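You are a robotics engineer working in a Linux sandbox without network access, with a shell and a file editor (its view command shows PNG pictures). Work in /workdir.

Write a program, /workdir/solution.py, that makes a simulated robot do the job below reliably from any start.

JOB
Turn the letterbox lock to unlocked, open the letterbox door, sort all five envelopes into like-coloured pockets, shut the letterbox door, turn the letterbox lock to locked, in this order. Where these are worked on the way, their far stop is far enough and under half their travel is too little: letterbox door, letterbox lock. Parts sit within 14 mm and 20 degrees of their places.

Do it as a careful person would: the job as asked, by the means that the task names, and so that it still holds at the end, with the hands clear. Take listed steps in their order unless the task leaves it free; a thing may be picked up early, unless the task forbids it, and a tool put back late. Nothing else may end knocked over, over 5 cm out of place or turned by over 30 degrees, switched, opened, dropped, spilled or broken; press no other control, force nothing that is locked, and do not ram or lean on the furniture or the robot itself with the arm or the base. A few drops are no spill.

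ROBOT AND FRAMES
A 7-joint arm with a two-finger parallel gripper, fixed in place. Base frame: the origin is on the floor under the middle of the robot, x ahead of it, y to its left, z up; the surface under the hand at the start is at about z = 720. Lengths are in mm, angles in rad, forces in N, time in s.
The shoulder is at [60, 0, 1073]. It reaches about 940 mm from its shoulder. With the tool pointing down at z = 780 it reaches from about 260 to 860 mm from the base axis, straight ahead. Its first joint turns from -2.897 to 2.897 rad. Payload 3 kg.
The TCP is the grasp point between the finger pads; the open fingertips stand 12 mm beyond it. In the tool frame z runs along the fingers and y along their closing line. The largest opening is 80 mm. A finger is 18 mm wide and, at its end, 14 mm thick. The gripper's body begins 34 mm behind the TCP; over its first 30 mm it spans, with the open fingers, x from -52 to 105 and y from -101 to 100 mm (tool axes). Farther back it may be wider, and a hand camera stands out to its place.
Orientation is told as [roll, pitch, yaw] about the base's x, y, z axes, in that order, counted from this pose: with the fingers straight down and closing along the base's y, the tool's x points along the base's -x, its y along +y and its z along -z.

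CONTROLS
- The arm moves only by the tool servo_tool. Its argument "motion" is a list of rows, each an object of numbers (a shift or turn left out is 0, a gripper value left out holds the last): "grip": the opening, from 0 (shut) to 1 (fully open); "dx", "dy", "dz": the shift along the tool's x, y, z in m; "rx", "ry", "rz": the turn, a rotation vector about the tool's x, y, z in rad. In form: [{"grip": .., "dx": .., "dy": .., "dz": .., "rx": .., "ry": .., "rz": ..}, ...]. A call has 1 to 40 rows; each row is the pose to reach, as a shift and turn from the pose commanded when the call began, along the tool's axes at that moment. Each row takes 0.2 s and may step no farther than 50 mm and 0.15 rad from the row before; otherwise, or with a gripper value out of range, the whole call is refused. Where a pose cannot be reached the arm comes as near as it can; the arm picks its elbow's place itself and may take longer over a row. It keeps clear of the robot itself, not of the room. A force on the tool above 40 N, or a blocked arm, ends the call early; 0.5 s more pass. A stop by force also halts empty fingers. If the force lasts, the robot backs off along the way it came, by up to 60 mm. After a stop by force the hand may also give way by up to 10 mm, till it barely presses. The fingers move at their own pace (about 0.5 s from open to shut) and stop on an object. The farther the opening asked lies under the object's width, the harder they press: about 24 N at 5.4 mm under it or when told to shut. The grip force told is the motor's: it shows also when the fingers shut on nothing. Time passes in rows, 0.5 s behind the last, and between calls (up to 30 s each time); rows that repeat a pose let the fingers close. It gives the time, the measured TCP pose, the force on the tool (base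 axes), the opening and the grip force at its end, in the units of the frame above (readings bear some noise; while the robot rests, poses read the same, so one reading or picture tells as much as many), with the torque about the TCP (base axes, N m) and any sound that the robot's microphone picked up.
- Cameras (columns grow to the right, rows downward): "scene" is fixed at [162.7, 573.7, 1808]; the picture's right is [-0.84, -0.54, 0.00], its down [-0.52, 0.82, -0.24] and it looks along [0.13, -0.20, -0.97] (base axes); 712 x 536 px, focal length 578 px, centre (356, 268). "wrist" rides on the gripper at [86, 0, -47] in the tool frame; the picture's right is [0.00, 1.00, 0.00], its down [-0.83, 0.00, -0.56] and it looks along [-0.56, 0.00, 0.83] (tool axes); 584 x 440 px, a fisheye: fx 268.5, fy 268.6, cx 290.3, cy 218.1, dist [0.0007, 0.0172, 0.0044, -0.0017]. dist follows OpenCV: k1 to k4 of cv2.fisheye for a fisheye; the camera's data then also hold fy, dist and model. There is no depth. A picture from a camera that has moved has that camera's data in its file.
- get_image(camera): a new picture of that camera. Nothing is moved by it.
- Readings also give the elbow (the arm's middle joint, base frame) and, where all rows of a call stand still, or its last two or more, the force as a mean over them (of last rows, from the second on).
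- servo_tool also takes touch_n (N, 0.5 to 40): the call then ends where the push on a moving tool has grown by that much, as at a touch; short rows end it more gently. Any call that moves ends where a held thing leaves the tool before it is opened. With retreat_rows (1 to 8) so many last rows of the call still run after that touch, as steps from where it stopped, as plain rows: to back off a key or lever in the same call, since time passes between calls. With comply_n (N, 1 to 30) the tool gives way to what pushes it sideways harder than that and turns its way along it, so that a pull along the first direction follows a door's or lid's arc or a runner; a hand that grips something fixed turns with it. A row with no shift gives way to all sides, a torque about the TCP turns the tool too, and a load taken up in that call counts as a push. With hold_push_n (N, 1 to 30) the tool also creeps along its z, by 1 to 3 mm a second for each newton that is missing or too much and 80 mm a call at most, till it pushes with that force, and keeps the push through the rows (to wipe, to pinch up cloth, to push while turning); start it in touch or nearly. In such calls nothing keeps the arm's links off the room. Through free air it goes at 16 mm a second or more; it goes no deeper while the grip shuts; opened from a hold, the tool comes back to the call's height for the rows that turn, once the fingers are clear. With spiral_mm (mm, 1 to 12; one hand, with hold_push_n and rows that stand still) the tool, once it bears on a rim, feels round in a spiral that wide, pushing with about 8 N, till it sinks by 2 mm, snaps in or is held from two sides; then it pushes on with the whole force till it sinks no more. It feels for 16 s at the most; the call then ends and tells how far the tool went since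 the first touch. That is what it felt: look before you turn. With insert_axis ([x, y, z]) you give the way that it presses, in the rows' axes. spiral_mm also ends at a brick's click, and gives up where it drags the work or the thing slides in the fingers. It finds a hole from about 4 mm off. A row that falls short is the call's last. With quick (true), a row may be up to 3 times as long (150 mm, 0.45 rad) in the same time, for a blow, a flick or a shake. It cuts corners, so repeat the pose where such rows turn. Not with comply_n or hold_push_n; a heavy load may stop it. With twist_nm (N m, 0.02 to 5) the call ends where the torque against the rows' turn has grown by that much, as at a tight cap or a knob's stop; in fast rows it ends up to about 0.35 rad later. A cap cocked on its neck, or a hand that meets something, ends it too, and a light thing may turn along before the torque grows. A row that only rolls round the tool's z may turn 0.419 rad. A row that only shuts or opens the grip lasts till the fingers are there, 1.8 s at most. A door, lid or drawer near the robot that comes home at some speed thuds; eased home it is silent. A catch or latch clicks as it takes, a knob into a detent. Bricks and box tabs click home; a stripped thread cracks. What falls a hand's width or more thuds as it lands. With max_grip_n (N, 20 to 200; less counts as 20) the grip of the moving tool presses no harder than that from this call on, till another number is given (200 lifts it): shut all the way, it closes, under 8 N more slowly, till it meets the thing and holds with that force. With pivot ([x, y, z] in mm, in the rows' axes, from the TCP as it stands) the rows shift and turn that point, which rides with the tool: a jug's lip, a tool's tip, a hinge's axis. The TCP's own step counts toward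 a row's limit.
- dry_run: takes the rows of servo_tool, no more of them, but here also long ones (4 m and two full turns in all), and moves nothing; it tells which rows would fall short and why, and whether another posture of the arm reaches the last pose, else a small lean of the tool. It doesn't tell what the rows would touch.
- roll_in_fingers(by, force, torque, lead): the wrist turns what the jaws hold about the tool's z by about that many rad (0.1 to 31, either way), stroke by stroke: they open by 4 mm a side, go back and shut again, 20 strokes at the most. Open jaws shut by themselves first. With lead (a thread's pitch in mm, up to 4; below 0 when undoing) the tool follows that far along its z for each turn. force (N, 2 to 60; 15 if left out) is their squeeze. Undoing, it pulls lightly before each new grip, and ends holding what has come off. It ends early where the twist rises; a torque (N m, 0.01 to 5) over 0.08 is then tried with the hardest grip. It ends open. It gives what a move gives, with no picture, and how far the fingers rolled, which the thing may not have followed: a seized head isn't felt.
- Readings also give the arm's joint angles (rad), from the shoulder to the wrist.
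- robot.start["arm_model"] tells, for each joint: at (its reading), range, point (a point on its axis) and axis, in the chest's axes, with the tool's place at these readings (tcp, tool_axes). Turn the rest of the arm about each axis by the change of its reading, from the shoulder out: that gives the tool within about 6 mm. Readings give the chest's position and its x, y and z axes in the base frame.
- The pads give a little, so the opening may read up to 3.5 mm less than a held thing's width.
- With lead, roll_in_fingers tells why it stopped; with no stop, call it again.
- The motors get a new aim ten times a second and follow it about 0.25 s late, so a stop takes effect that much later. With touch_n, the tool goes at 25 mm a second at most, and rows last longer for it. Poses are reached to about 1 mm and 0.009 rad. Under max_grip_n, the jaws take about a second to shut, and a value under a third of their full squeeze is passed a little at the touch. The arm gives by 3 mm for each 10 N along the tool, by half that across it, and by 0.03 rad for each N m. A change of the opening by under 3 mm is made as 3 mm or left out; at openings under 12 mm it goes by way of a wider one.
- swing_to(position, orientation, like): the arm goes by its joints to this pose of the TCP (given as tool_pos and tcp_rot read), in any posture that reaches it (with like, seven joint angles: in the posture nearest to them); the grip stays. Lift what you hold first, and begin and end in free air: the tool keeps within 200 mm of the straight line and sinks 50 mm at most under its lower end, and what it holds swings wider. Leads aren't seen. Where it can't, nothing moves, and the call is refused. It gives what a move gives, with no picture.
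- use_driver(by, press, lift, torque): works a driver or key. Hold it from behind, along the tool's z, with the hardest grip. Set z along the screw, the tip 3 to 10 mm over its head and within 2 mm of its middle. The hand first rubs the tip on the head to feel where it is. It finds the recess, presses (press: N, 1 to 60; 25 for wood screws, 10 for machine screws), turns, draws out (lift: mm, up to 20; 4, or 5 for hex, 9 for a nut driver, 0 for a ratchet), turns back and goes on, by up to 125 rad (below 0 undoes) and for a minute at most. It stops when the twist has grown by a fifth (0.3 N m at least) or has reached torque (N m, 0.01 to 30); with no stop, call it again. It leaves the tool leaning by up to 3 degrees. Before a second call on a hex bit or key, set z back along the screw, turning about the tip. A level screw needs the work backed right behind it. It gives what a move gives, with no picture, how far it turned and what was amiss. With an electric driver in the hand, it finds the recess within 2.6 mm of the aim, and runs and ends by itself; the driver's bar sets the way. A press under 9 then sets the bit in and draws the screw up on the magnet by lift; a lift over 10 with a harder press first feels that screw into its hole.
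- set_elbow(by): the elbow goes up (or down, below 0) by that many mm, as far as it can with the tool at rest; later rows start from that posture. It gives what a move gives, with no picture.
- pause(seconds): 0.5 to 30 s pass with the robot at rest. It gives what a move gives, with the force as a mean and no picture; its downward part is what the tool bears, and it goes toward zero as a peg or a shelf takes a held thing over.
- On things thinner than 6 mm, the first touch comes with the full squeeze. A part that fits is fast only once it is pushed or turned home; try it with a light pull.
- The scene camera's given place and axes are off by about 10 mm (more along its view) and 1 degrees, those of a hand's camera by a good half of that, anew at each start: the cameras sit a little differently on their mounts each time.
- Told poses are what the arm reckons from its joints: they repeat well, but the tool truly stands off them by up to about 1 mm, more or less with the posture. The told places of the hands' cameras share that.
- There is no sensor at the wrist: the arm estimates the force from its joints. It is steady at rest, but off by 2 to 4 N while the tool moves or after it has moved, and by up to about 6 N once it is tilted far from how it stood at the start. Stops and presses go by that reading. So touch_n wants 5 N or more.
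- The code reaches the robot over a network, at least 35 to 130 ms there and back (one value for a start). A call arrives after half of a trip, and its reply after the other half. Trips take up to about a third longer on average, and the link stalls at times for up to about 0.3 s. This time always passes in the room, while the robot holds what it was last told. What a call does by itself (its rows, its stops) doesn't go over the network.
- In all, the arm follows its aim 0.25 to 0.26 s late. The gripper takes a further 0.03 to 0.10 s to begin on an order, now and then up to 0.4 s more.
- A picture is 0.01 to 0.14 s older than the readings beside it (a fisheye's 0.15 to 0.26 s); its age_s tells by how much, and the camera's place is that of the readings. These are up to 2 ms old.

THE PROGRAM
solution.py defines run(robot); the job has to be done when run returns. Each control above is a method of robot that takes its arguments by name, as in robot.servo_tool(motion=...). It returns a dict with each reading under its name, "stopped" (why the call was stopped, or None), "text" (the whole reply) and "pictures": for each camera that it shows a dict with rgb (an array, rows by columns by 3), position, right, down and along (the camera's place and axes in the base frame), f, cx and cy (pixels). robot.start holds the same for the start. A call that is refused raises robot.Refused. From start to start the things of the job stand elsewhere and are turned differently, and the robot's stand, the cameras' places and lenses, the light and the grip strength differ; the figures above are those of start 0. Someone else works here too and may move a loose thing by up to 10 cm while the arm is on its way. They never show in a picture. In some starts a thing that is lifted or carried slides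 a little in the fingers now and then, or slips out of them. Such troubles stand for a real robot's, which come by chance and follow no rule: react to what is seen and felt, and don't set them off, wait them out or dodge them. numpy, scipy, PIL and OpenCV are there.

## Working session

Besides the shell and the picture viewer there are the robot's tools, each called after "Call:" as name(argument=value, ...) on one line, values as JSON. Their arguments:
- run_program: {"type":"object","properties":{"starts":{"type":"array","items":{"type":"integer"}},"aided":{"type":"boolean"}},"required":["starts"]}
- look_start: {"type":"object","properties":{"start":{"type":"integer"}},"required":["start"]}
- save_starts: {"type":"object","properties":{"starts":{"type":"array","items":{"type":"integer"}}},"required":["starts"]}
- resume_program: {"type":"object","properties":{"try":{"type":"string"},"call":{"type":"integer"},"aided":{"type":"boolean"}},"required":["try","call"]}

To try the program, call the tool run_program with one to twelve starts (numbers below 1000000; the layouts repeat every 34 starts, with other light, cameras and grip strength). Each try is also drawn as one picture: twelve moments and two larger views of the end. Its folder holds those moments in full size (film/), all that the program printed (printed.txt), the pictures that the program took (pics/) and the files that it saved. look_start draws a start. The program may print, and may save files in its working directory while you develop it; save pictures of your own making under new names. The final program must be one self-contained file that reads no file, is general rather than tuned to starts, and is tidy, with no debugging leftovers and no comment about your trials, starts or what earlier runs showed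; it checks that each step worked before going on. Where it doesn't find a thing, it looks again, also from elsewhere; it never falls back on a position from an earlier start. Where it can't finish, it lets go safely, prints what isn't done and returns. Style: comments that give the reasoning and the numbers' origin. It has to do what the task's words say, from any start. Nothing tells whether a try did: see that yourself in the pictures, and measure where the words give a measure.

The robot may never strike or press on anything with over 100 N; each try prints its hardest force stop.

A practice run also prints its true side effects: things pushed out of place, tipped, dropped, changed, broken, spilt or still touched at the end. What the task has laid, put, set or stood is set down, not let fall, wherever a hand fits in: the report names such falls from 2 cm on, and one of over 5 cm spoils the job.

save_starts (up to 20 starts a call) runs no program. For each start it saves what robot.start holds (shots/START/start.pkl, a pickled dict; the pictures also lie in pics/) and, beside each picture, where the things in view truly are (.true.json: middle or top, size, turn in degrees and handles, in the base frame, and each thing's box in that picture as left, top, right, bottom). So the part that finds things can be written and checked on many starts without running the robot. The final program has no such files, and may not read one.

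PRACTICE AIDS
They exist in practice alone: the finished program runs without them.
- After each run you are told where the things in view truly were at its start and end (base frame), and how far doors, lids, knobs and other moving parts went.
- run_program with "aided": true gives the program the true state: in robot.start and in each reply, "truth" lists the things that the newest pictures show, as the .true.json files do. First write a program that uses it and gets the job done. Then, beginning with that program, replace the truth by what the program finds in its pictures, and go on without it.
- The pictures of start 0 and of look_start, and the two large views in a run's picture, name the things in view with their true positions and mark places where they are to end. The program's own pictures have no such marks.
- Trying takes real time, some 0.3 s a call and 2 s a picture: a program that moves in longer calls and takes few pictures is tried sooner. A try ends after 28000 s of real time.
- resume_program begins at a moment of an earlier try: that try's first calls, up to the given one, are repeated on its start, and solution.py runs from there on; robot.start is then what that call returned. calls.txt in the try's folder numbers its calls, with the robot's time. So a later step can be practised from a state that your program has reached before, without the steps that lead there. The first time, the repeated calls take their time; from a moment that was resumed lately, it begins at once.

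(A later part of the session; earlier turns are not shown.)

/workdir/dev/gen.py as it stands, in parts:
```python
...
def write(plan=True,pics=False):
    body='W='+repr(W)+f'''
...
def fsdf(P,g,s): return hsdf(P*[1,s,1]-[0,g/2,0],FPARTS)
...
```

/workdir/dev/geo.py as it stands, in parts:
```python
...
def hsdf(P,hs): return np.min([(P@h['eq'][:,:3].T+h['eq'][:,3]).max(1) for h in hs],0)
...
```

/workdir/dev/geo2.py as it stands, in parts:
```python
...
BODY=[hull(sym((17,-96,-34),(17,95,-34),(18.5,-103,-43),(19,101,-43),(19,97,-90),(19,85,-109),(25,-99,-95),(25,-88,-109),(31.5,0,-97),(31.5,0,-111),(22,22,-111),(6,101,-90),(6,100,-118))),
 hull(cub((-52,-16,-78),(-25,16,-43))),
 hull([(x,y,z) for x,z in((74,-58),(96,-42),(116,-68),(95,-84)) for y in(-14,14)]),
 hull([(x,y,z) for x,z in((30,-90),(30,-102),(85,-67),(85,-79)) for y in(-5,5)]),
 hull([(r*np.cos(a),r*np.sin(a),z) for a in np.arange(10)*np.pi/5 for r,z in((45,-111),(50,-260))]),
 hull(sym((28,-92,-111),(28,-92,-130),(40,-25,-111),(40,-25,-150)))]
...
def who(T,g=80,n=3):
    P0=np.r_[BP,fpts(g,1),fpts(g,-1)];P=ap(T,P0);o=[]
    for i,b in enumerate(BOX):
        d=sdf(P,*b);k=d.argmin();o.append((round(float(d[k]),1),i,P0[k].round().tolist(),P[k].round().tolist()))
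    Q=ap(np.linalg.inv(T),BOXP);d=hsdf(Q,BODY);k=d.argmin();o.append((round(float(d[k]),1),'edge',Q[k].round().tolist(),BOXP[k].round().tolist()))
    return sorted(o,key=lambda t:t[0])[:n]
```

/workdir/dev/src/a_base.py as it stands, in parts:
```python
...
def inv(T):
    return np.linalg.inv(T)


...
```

```bash
cd /workdir/dev; cat > s17.py <<'EOF'
exec(open('/workdir/dev/geo2.py').read())
G={}
for f in 'a_base b_plan c_arm d_things f_job'.split(): exec(open(f'/workdir/dev/src/{f}.py').read(),G)
sh,tu,lf=G['shift'],G['turn'],G['letter_frame']
E=lf((0,-91,222),32,18)
def touch2(T,g):
    # gaps between straight letter and hand parts
    P=ap(E,np.array([(x,y,0) for x in np.linspace(-120,0,61) for y in np.linspace(-100,0,51)]));Q=ap(np.linalg.inv(T),P)
    return hsdf(Q,BODY).min().round(1),fsdf(Q,g,1).min().round(1),fsdf(Q,g,-1).min().round(1)
for de in (30,25):
 for th in (62,55):
  for dx,dy in ((-11,-11),(-11,-15),(-11,-18),(-14,-18),(-11,-21)):
    P=sh(dx,dy,0)@tu('z',th)@tu('y',-90)@tu('z',-90)
    T=lf((0,-91,222),32,18+de)@sh(z=-2)@P
    print(de,th,dx,dy,T[:3,3].round(),who(T,14,2),who(T,40,1)[0][0],touch2(T,40))
EOF
python s17.py
```

```text
30 62 -11 -11 [ -4. -77. 216.] [(8.6, 7, [17.0, -88.0, -34.0], [45.0, -57.0, 296.0]), (8.6, 9, [17.0, -88.0, -34.0], [45.0, -57.0, 296.0])] 8.6 (np.float64(19.1), np.float64(2.0), np.float64(20.1))
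30 62 -11 -15 [ -3. -75. 213.] [(5.2, 7, [17.0, -88.0, -34.0], [46.0, -55.0, 294.0]), (5.2, 9, [17.0, -88.0, -34.0], [46.0, -55.0, 294.0])] 5.2 (np.float64(15.6), np.float64(1.0), np.float64(21.5))
30 62 -11 -18 [ -2. -73. 211.] [(3.0, 7, [17.0, -88.0, -34.0], [47.0, -53.0, 292.0]), (3.0, 9, [17.0, -88.0, -34.0], [47.0, -53.0, 292.0])] 3.0 (np.float64(12.9), np.float64(-0.0), np.float64(22.0))
30 62 -14 -18 [ -4. -71. 211.] [(1.4, 7, [17.0, -88.0, -34.0], [45.0, -51.0, 292.0]), (1.4, 9, [17.0, -88.0, -34.0], [45.0, -51.0, 292.0])] 1.4 (np.float64(11.5), np.float64(-0.0), np.float64(22.0))
30 62 -11 -21 [ -0. -71. 209.] [(1.1, 7, [17.0, -88.0, -34.0], [48.0, -51.0, 290.0]), (1.1, 9, [17.0, -88.0, -34.0], [48.0, -51.0, 290.0])] 1.1 (np.float64(10.3), np.float64(-1.0), np.float64(22.0))
30 55 -11 -11 [ -4. -77. 216.] [(6.5, 7, [17.0, -88.0, -34.0], [48.0, -56.0, 294.0]), (6.5, 9, [17.0, -88.0, -34.0], [48.0, -56.0, 294.0])] 6.5 (np.float64(18.7), np.float64(2.0), np.float64(18.7))
30 55 -11 -15 [ -3. -75. 213.] [(3.7, 7, [17.0, -88.0, -34.0], [50.0, -54.0, 291.0]), (3.7, 9, [17.0, -88.0, -34.0], [50.0, -54.0, 291.0])] 3.7 (np.float64(15.4), np.float64(1.0), np.float64(20.0))
30 55 -11 -18 [ -2. -73. 211.] [(1.9, 7, [17.0, -88.0, -34.0], [51.0, -52.0, 289.0]), (1.9, 9, [17.0, -88.0, -34.0], [51.0, -52.0, 289.0])] 1.9 (np.float64(12.9), np.float64(-0.0), np.float64(21.4))
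30 55 -14 -18 [ -4. -71. 211.] [(0.3, 7, [17.0, -88.0, -34.0], [48.0, -50.0, 289.0]), (0.3, 9, [17.0, -88.0, -34.0], [48.0, -50.0, 289.0])] 0.3 (np.float64(11.2), np.float64(-0.0), np.float64(21.2))
30 55 -11 -21 [ -0. -71. 209.] [(-0.0, 7, [17.0, -88.0, -34.0], [52.0, -50.0, 287.0]), (0.9, 9, [17.0, -96.0, -34.0], [55.0, -45.0, 293.0])] -0.0 (np.float64(10.5), np.float64(-1.0), np.float64(22.0))
25 62 -11 -11 [ -5. -78. 215.] [(2.1, 7, [17.0, -88.0, -34.0], [48.0, -52.0, 291.0]), (2.1, 9, [17.0, -88.0, -34.0], [48.0, -52.0, 291.0])] 2.1 (np.float64(19.1), np.float64(4.1), np.float64(19.3))
25 62 -11 -15 [ -3. -75. 212.] [(-0.2, 7, [17.0, -88.0, -34.0], [49.0, -50.0, 289.0]), (-0.2, 9, [17.0, -88.0, -34.0], [49.0, -50.0, 289.0])] -0.2 (np.float64(15.6), np.float64(2.8), np.float64(20.7))
25 62 -11 -18 [ -2. -74. 210.] [(-1.9, 7, [17.0, -88.0, -34.0], [50.0, -48.0, 286.0]), (-0.2, 9, [17.0, -96.0, -34.0], [53.0, -43.0, 292.0])] -1.9 (np.float64(12.9), np.float64(1.9), np.float64(21.5))
25 62 -14 -18 [ -5. -72. 210.] [(-3.5, 7, [17.0, -88.0, -34.0], [48.0, -46.0, 286.0]), (-1.1, 9, [18.0, -90.0, -38.0], [50.0, -49.0, 290.0])] -3.5 (np.float64(11.5), np.float64(1.9), np.float64(21.7))
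25 62 -11 -21 [ -1. -72. 208.] [(-3.7, 7, [17.0, -88.0, -34.0], [51.0, -46.0, 284.0]), (-1.6, 9, [17.0, -96.0, -34.0], [55.0, -41.0, 290.0])] -3.7 (np.float64(10.3), np.float64(1.1), np.float64(22.0))
25 55 -11 -11 [ -5. -78. 215.] [(1.1, 7, [17.0, -88.0, -34.0], [51.0, -51.0, 289.0]), (1.1, 9, [17.0, -88.0, -34.0], [51.0, -51.0, 289.0])] 1.1 (np.float64(18.7), np.float64(3.7), np.float64(18.2))
25 55 -11 -15 [ -3. -75. 212.] [(-1.2, 7, [17.0, -88.0, -34.0], [53.0, -49.0, 286.0]), (-0.9, 9, [17.0, -96.0, -34.0], [56.0, -44.0, 291.0])] -1.2 (np.float64(15.4), np.float64(2.8), np.float64(19.7))
25 55 -11 -18 [ -2. -74. 210.] [(-3.1, 7, [17.0, -96.0, -34.0], [57.0, -42.0, 289.0]), (-0.9, 9, [17.0, -96.0, -34.0], [57.0, -42.0, 289.0])] -3.1 (np.float64(12.9), np.float64(1.9), np.float64(20.4))
25 55 -14 -18 [ -5. -72. 210.] [(-4.5, 7, [17.0, -88.0, -34.0], [51.0, -46.0, 283.0]), (-0.9, 9, [17.0, -96.0, -34.0], [54.0, -41.0, 289.0])] -4.5 (np.float64(11.2), np.float64(1.9), np.float64(20.3))
25 55 -11 -21 [ -1. -72. 208.] [(-5.3, 7, [17.0, -96.0, -34.0], [58.0, -40.0, 287.0]), (-1.9, 9, [-17.0, -80.0, -34.0], [21.0, -47.0, 290.0])] -5.3 (np.float64(10.5), np.float64(1.1), np.float64(21.1))
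```

```bash
cd /workdir/dev; python - <<'EOF'
s=open('s17.py').read()
s=s[:s.index("for de in")]+'''
for dy,dn in ((0,0),(-7,5),(-7,7),(-9,8)):
    T=E@sh(0,dy,dn)@tu('x',30)@sh(z=-2)@G['PINCH']
    print(dy,dn,T[:3,3].round(),who(T,14,1),who(T,54,2),touch2(T,54),touch2(T,60))
'''
open('s17.py','w').write(s)
EOF
python s17.py
```

```text
0 0 [ -4. -77. 216.] [(8.6, 7, [17.0, -88.0, -34.0], [45.0, -57.0, 296.0])] [(8.6, 7, [17.0, -88.0, -34.0], [45.0, -57.0, 296.0]), (8.6, 9, [17.0, -88.0, -34.0], [45.0, -57.0, 296.0])] (np.float64(19.1), np.float64(6.0), np.float64(24.7)) (np.float64(19.1), np.float64(8.0), np.float64(26.7))
-7 5 [ -6. -79. 208.] [(5.5, 7, [17.0, -96.0, -34.0], [46.0, -55.0, 294.0])] [(5.5, 7, [17.0, -96.0, -34.0], [46.0, -55.0, 294.0]), (5.5, 9, [17.0, -96.0, -34.0], [46.0, -55.0, 294.0])] (np.float64(16.0), np.float64(9.5), np.float64(20.9)) (np.float64(16.0), np.float64(10.8), np.float64(22.8))
-7 7 [ -7. -81. 207.] [(6.6, 7, [10.0, -96.0, -34.0], [39.0, -56.0, 296.0])] [(6.6, 7, [10.0, -96.0, -34.0], [39.0, -56.0, 296.0]), (6.6, 9, [10.0, -96.0, -34.0], [39.0, -56.0, 296.0])] (np.float64(16.9), np.float64(10.6), np.float64(19.3)) (np.float64(16.9), np.float64(12.5), np.float64(21.3))
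-9 8 [ -7. -81. 205.] [(5.8, 7, [3.0, -96.0, -34.0], [32.0, -55.0, 295.0])] [(5.8, 7, [3.0, -96.0, -34.0], [32.0, -55.0, 295.0]), (5.8, 9, [3.0, -96.0, -34.0], [32.0, -55.0, 295.0])] (np.float64(15.8), np.float64(11.4), np.float64(17.6)) (np.float64(15.8), np.float64(12.9), np.float64(20.6))
```

```bash
cd /workdir; ls; ls dev dev/src; wc -l dev/src/*
```

```text
dev
pics
runs
shots
solution.py
start0
dev:
build.sh
cal32.npy
dev_hand_room.txt
e1.py
e2.py
e3.py
e4.py
e5.py
e6.py
e7.py
f1.py
f2.py
f3.py
fail28.pkl
fail7.pkl
fail8.pkl
g1.py
g2.py
g3.py
g4.py
g5.py
g6.py
g7.py
g8.py
gen.py
geo.py
geo2.py
geolib.py
k1.py
k2.py
kin.py
layouts.py
m1.png
m2.png
mock.py
mont.py
o1.txt
o2.txt
p1.py
p2.py
p3.py
p4.py
p5.py
p6.py
p7.py
s1.py
s10.py
s11.py
s12.py
s13.py
s14.py
s15.py
s16.py
s17.py
s2.py
s3.py
s4.py
s5.py
s6.py
s7.py
s8.pkl
s8.py
s9.py
src
t1.py
t10.py
t2.py
t3.py
t4.py
t5.py
t6.py
t7.py
t8.py
t9.py
tab.py
u1.py
u2.py
vis.py
x1.py
xlib.py
xplan.py

dev/src:
a_base.py
b_plan.py
c_arm.py
d_things.py
f_job.py
z_aided.py
   95 dev/src/a_base.py
  198 dev/src/b_plan.py
   88 dev/src/c_arm.py
   38 dev/src/d_things.py
  364 dev/src/f_job.py
   45 dev/src/z_aided.py
  828 total
```

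```bash
cd /workdir/dev/src; cat a_base.py b_plan.py c_arm.py
```

```text
"""Unlock and open the letterbox, sort five envelopes by colour, shut and lock it again.

Lengths are in mm. Angles are in degrees, but for the arm's joints (rad). A pose is a 4 x 4
matrix. Each thing has a frame of its own on the table top, in which its measures are given.
"""
import cv2
import numpy as np
from scipy.ndimage import map_coordinates
from scipy.optimize import least_squares, minimize
from scipy.spatial.transform import Rotation

TABLE = 720.0


class Trouble(Exception):
    """A step did not work out."""


# ------------------------------------------------------------------ poses

def shift(x=0.0, y=0.0, z=0.0):
    T = np.eye(4)
    T[:3, 3] = x, y, z
    return T


def turn(axis, angle, through=(0, 0, 0)):
    """A turn about the line along 'x', 'y' or 'z' that goes through the given point."""
    T = np.eye(4)
    T[:3, :3] = Rotation.from_euler(axis, angle, degrees=True).as_matrix()
    T[:3, 3] = through - T[:3, :3] @ through
    return T


def twist(v):
    """The pose for a shift v[:3] and a rotation vector v[3:6] in degrees."""
    T = shift(*v[:3])
    T[:3, :3] = Rotation.from_rotvec(v[3:6], degrees=True).as_matrix()
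    return T


def on_table(x, y, yaw):
    return shift(x, y, TABLE) @ turn('z', yaw)


def yaw_of(T):
    return np.degrees(np.arctan2(T[1, 0], T[0, 0]))


def inv(T):
    return np.linalg.inv(T)


def carry(T, points):
    return np.asarray(points, float) @ T[:3, :3].T + T[:3, 3]


def apart(A, B):
    """Distance and angle between two poses."""
    angle = Rotation.from_matrix(A[:3, :3].T @ B[:3, :3]).magnitude()
    return np.linalg.norm(A[:3, 3] - B[:3, 3]), np.degrees(angle)


def between(A, B, t):
    spin = Rotation.from_matrix(A[:3, :3].T @ B[:3, :3]).as_rotvec(degrees=True)
    T = A @ twist([0, 0, 0, *(spin * t)])
    T[:3, 3] += (B[:3, 3] - A[:3, 3]) * t
    return T


def subdivide(poses, step, angle):
    """The poses after the first, with as many between them as keep each step this small."""
    out = []
    for A, B in zip(poses, poses[1:]):
        d, a = apart(A, B)
        n = max(1, int(np.ceil(max(d / step, a / angle))))
        out += [between(A, B, (i + 1) / n) for i in range(n)]
    return out


def hand(position, yaw, pitch, roll):
    """A tool pose. With all angles 0 the fingers point along +y with the camera below them;
    yaw turns them to the left, pitch lowers them, and roll turns about them."""
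    level = turn('x', -90) @ turn('z', 90)
    return shift(*position) @ turn('z', yaw) @ turn('x', -pitch) @ level @ turn('z', roll)


def drawn_back(T, by):
    return T @ shift(z=-by)


def raised(T, by):
    return shift(z=by) @ T


# ------------------------------------------------------------------ arm model and planning

# Link lengths and twists (a, d, sign of alpha) that reproduce robot.start['arm_model'], with the
# signs and zeros of its joint readings.
LINKS = ((0, 333, 0), (0, 0, -1), (0, 316, 1), (82.5, 0, 1), (-82.5, 384, -1), (0, 0, 1), (88, 0, 1))
JOINT_SIGN = np.array([1, 1, 1, -1, 1, -1, 1.0])
JOINT_ZERO = np.array([0, 0, 0, 0, 0, np.pi, np.pi / 4])
LOWER = np.array([-2.862, -1.727, -2.862, 0.105, -2.862, -0.575, -3.647])
UPPER = np.array([2.862, 1.727, 2.862, 3.036, 2.862, 3.124, 2.076])
ARM_FOOT = shift(60, 0, 740)
FLANGE_TO_TCP = shift(z=207) @ turn('z', 135)
FLANGE, HAND, FINGERS, NONE = 7, 8, 9, 10    # parts of the robot, numbered on from the links

# Balls that cover the robot's outline as the scene camera shows it: link, x, y, z, radius.
BALLS = np.array(
    [(0, 0, 0, 60, 95), (0, -70, 0, 50, 80), (1, 0, -80, 0, 60), (1, 0, -30, 0, 60),
     (1, 0, 0, -120, 60), (1, 0, 0, -170, 60), (2, 0, 0, 30, 60), (2, 0, 0, 80, 60),
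     (2, 0, -120, 0, 60), (2, 0, -170, 0, 60), (3, 0, 0, -60, 55), (3, 0, 0, -100, 60),
     (3, 80, 60, 0, 55), (3, 80, 20, 0, 55), (4, 0, 0, 20, 55), (4, 0, 0, 60, 55),
     (4, -80, 95, 0, 60), (4, -80, 60, 0, 55), (5, 0, 55, 0, 55), (5, 0, 80, 0, 50),
     (5, 0, 0, -220, 60), (5, 0, 45, -175, 50), (5, 0, 75, -135, 38), (5, 0, 88, -95, 36),
     (5, 0, 92, -55, 38), (6, 0, 0, 0, 52), (6, 45, 10, 0, 50), (6, 88, 35, 0, 50),
     (6, 88, -15, 0, 48), (7, 0, 0, 70, 46), (7, 25, 45, 82, 25), (7, 45, 25, 82, 25),
     (7, 42, 62, 85, 22), (7, 62, 42, 85, 22)]
    + [(HAND, 0, y, -53, 21) for y in np.linspace(-84, 84, 9)]           # gripper body, front
    + [(HAND, 0, y, -88, 30) for y in np.linspace(-74, 74, 7)]           # gripper body, rear
    + [(HAND, x, y, z, 13) for x, z in ((93, -54), (103, -68), (86, -68)) for y in (-5, 5)]
    + [(HAND, 58, 0, -86, 14), (HAND, -36, 0, -60, 22)]                  # camera arm, side box
    + [(FINGERS, 0, y, z, r) for y in (-22, 22) for z, r in ((0, 14), (-22, 18))])

POLE = (-170, 180)    # where the scene camera's pole stands on the robot's own pedestal
ROOM = 1010           # the wall and the desk's lamp are a metre or more from the base
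CEILING = 1600        # the scene camera hangs above this


def link_frames(q):
    """For each posture (row of q) the frames of the foot, the seven links and the tool."""
    angle = np.atleast_2d(q) * JOINT_SIGN + JOINT_ZERO
    c, s = np.cos(angle), np.sin(angle)
    F = np.empty((len(angle), 9, 4, 4))
    F[:, 0] = ARM_FOOT
    A = np.zeros((len(angle), 4, 4))
    A[:, 3, 3] = 1
    for i, (a, d, sin_a) in enumerate(LINKS):
        cos_a = 1 - abs(sin_a)
        A[:, 0, 0], A[:, 0, 1], A[:, 0, 3] = c[:, i], -s[:, i], a
        A[:, 1, 0], A[:, 1, 1], A[:, 1, 2:] = s[:, i] * cos_a, c[:, i] * cos_a, (-sin_a, -sin_a * d)
        A[:, 2, 0], A[:, 2, 1], A[:, 2, 2:] = s[:, i] * sin_a, c[:, i] * sin_a, (cos_a, cos_a * d)
        F[:, i + 1] = F[:, i] @ A
    F[:, HAND] = F[:, 7] @ FLANGE_TO_TCP
    return F


def jacobian(F):
    """With 300 mm weighed like one radian."""
    axes = F[:, 1:8, :3, 2] * JOINT_SIGN[:, None]
    levers = F[:, HAND:, :3, 3] - F[:, 1:8, :3, 3]
    return np.concatenate([np.cross(axes, levers) / 300, axes], 2).transpose(0, 2, 1)


def solve_joints(T, q, rounds, margin):
    """Moves each posture to the pose T by the least joint motion, as the robot's own servo does.
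    Gives the postures that got there and their indices."""
    for i in range(rounds + 1):
        F = link_frames(q)
        spin = Rotation.from_matrix(T[:3, :3] @ F[:, HAND, :3, :3].transpose(0, 2, 1)).as_rotvec()
        error = np.c_[(T[:3, 3] - F[:, HAND, :3, 3]) / 300, spin]
        size = np.linalg.norm(error, axis=1)
        if i == rounds or size.max() < 1e-3:
            break
        J = jacobian(F)
        Jt = J.transpose(0, 2, 1)
        damping = (1e-4 + 0.03 * size[:, None, None] ** 2) * np.eye(6)
        dq = (Jt @ np.linalg.solve(J @ Jt + damping, error[..., None]))[..., 0]
        dq *= 0.5 / np.maximum(np.abs(dq).max(1, keepdims=True), 0.5)
        q = np.clip(q + dq, LOWER + margin, UPPER - margin)
    good = np.flatnonzero(size < 4e-3)
    return q[good], good


def block(frame, low, high, near=NONE):
    """An obstacle. The robot's parts from number near on may come close to it, to work there."""
    low, high = np.array(low, float), np.array(high, float)
    return frame @ shift(*(low + high) / 2), (high - low) / 2, near


def distance_to(obstacle, points):
    frame, half, _ = obstacle
    d = np.abs((points - frame[:3, 3]) @ frame[:3, :3]) - half
    return np.linalg.norm(np.maximum(d, 0), axis=-1) + np.minimum(d.max(-1), 0)


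def clearance(q, obstacles, load=()):
    """For each posture, the least gap to the obstacles, the room and the robot itself.
    The load is points in the tool's frame that outline what the hand holds."""
    balls = np.vstack([BALLS] + [(FINGERS, *point, 4) for point in load])
    link, radius = balls[:, 0].astype(int), balls[:, 4]
    F = link_frames(q)[:, np.minimum(link, HAND)]
    P = np.einsum('nsij,sj->nsi', F[..., :3, :3], balls[:, 1:4]) + F[..., :3, 3]
    moving = link >= 3
    gaps = [(np.minimum.reduce([ROOM - np.hypot(P[..., 0], P[..., 1]), CEILING - P[..., 2],
                                np.linalg.norm(P[..., :2] - POLE, axis=2) - 35]) - radius)[:, moving]]
    for obstacle in obstacles:
        part = moving & (link < obstacle[2])
        gaps.append(distance_to(obstacle, P[:, part]) - radius[part])
    forearm = (link == 4) | (link == 5) & (balls[:, 3] < 0)
    for a, b, spare in ((link <= 2, link >= 5, -15), (forearm, link >= HAND, 10)):
        d = np.linalg.norm(P[:, a, None] - P[:, None, b], axis=3) - radius[a, None] - radius[b]
        gaps.append(d.min(2) + spare)
    return np.min([g.min(1) for g in gaps], 0)


def best_posture(path, obstacles, now, load=()):
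    """The posture at the path's first pose from which the servo runs the whole path best: clear
    of everything, off the joint limits and off singular postures. Gives its merit (below 0: not
    to be used) and the posture."""
    rng = np.random.default_rng(0)
    heading = np.arctan2(path[0][1, 3], path[0][0, 3] - ARM_FOOT[0, 3])
    upright = np.array([heading, 0.3, 0, 1.9, 0, 0.9, -0.8])
    seeds = np.vstack([now, upright + rng.normal(0, 1, (40, 7)) * [.2, .2, .2, .2, .2, .2, 1.5],
                       upright + rng.normal(0, 1, (240, 7)) * [.8, .4, 1.1, .4, 1.8, .6, 1.7]])
    q, _ = solve_joints(path[0], np.clip(seeds, LOWER, UPPER), 35, 0.15)
    q = q[np.unique((q / 0.1).round(), axis=0, return_index=True)[1]]
    runs = q[:, None]
    for T in subdivide(path, 30, 6):
        if not len(runs):
            break
        q, good = solve_joints(T, runs[:, -1], 8, 0.04)
        smooth = np.abs(q - runs[good, -1]).max(1) < 0.4
        runs = np.concatenate([runs[good], q[:, None]], 1)[smooth]
    if not len(runs):
        return -np.inf, None
    each = runs.reshape(-1, 7)
    gap = clearance(each, obstacles, load).reshape(len(runs), -1).min(1)
    margin = np.minimum(runs - LOWER, UPPER - runs).min((1, 2))
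    agility = np.linalg.svd(jacobian(link_frames(each)), compute_uv=False)[:, -1]
    agility = agility.reshape(len(runs), -1).min(1)
    merit = (2 * np.sqrt(np.clip(gap / 40, 0, 1)) + 1.5 * np.sqrt(np.minimum(margin / 0.4, 1))
             + np.minimum(agility / 0.2, 1) + np.where(gap < 2, gap - 10, 0)
             - 0.06 * np.linalg.norm(runs[:, 0] - now, axis=1)
             - 0.06 * np.linalg.norm(runs[:, 0] - upright, axis=1))
    return merit.max(), runs[merit.argmax(), 0]


def find_route(a, b, obstacles, load=(), room=35.0):
    """Postures to go through, on straight lines in joint space, to get from a to b."""
    at_ends = clearance(np.array([a, b]), obstacles, load)

    def advance(u, v):
        """How far from u toward v the way is free. Near an end of the route that has less room
        than is wanted, it is enough to be gaining on that."""
        q = np.linspace(u, v, int(np.abs(v - u).max() / 0.04) + 2)
        wanted = np.minimum.reduce([np.full(len(q), room)] + [
            gap - 3 + room * np.abs(q - end).max(1) for end, gap in zip((a, b), at_ends)])
        tight = np.flatnonzero(clearance(q, obstacles, load) < wanted)
        return q[max(tight[0] - 2, 0)] if len(tight) else v

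    def grow(tree, toward):
        """Extends the tree toward a posture. Only roomy postures are kept to grow on from."""
        way = min(tree, key=lambda way: np.linalg.norm(way[-1] - toward) * rng.uniform(1, 1.5))
        way = way + [advance(way[-1], toward)]
        if clearance(way[-1], obstacles, load)[0] > room + 10:
            tree.append(way)
        return way

    def escape(end):
        """Small steps from an end of the route that each gain as much room as they can."""
        tree = [[end]]
        for _ in range(10):
            here = tree[-1][-1]
            steps = np.clip(here + rng.normal(0, 0.1, (150, 7)), LOWER + 0.03, UPPER - 0.03)
            step = steps[clearance(steps, obstacles, load).argmax()]
            if advance(here, step) is step:
                tree.append(tree[-1] + [step])
        return tree

    if advance(a, b) is b:
        return [b]
    # One tree grows from each end toward random postures, ever farther afield, till they meet.
    rng = np.random.default_rng(0)
    trees = escape(a), escape(b)
    for i in range(200):
        aims = a + (b - a) * rng.uniform() + rng.normal(0, min(0.2 + i / 50, 1.2), (10, 7))
        aims = np.clip(aims, LOWER + 0.15, UPPER - 0.15)
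        one = grow(trees[i % 2], aims[clearance(aims, obstacles, load).argmax()])
        other = grow(trees[1 - i % 2], one[-1])
        if other[-1] is one[-1]:
            way = (one + other[-2::-1])[::1 - i % 2 * 2]
            route = [a]
            while len(way) > 1:    # leave out the corners that are not needed
                far = next((k for k in range(len(way) - 1, 1, -1) if advance(way[0], way[k]) is way[k]), 1)
                way = way[far:]
                route.append(way[0])
            return route[1:]
    if room > 15:
        return find_route(a, b, obstacles, load, room - 12)
    raise Trouble('no free way for the arm')

# ------------------------------------------------------------------ driving the arm

TOOL_AT_REST = np.diag([-1.0, 1, -1])    # the tool's axes when tcp_rot reads zero


class Arm:
    def __init__(self, robot):
        self.robot = robot
        self.reply = robot.start
        self.aim = self.pose    # the pose last commanded: servo rows count from there
        self.load = ()          # outline of what the fingers hold, in the tool's frame

    @property
    def pose(self):
        T = shift(*self.reply['tool_pos'])
        T[:3, :3] = Rotation.from_euler('xyz', self.reply['tcp_rot']).as_matrix() @ TOOL_AT_REST
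        return T

    @property
    def joints(self):
        return np.array(self.reply['joint angles'])

    @property
    def opening(self):
        return self.reply['opening']

    def move(self, poses, step=25, **options):
        """Runs straight from pose to pose at step mm a row. Gives True if a touch that was asked
        for with touch_n ended the move; any other stop or shortfall is trouble."""
        todo = subdivide([self.aim] + list(poses), step, min(7.5, 0.5 * step + 0.5))
        while todo:
            batch, todo = todo[:40], todo[40:]
            rows = []
            for T in batch:
                D = inv(self.aim) @ T
                values = [*D[:3, 3] / 1000, *Rotation.from_matrix(D[:3, :3]).as_rotvec()]
                rows.append(dict(zip(('dx', 'dy', 'dz', 'rx', 'ry', 'rz'), map(float, values))))
            self.reply = self.robot.servo_tool(motion=rows, **options)
            distance, angle = apart(batch[-1], self.pose)
            if self.reply['stopped'] or distance > 6 or angle > 3:
                self.aim = self.pose
                if self.reply['stopped'] and 'touch_n' in options:
                    return True
                raise Trouble('the arm stopped short: %s' % (self.reply['stopped'] or 'out of reach'))
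            self.aim = batch[-1]
        return False

    def grip(self, opening):
        self.reply = self.robot.servo_tool(motion=[{'grip': opening / 80}] * 4)

    def travel(self, goal, obstacles):
        """Goes to a posture. swing_to picks its own way, so it is given short hops."""
        for _ in range(4):
            last = self.joints
            hops = []
            for via in find_route(last, goal, obstacles, self.load):
                hops += list(np.linspace(last, via, int(np.abs(via - last).max() / 0.6) + 2)[1:])
                last = via
            if all(self.swing(q) for q in hops):
                return
        raise Trouble('the arm does not take the posture asked for')

    def swing(self, q):
        T = link_frames(q)[0, HAND]
        angles = Rotation.from_matrix(T[:3, :3] @ TOOL_AT_REST).as_euler('xyz')
        try:
            self.reply = self.robot.swing_to(position=T[:3, 3].tolist(), orientation=angles.tolist(),
                                             like=q.tolist())
        except self.robot.Refused:
            return False
        if self.reply['stopped']:
            self.aim = self.pose
            raise Trouble('the arm stopped short: %s' % self.reply['stopped'])
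        self.aim = T if apart(T, self.pose)[0] < 4 else self.pose
        return np.abs(q - self.joints).max() < 0.3

    def choose(self, paths, obstacles, enough):
        """Of paths that would all do, given in the order of liking, the best one's merit and
        index and the posture to start it in (None if the arm can run none of them)."""
        best = (0, None, None)
        for i, path in enumerate(paths):
            merit, q = best_posture(path, obstacles, self.joints, self.load)
            if merit - 0.03 * i > best[0]:
                best = (merit - 0.03 * i, i, q)
            if merit > enough:
                break
        return best
```

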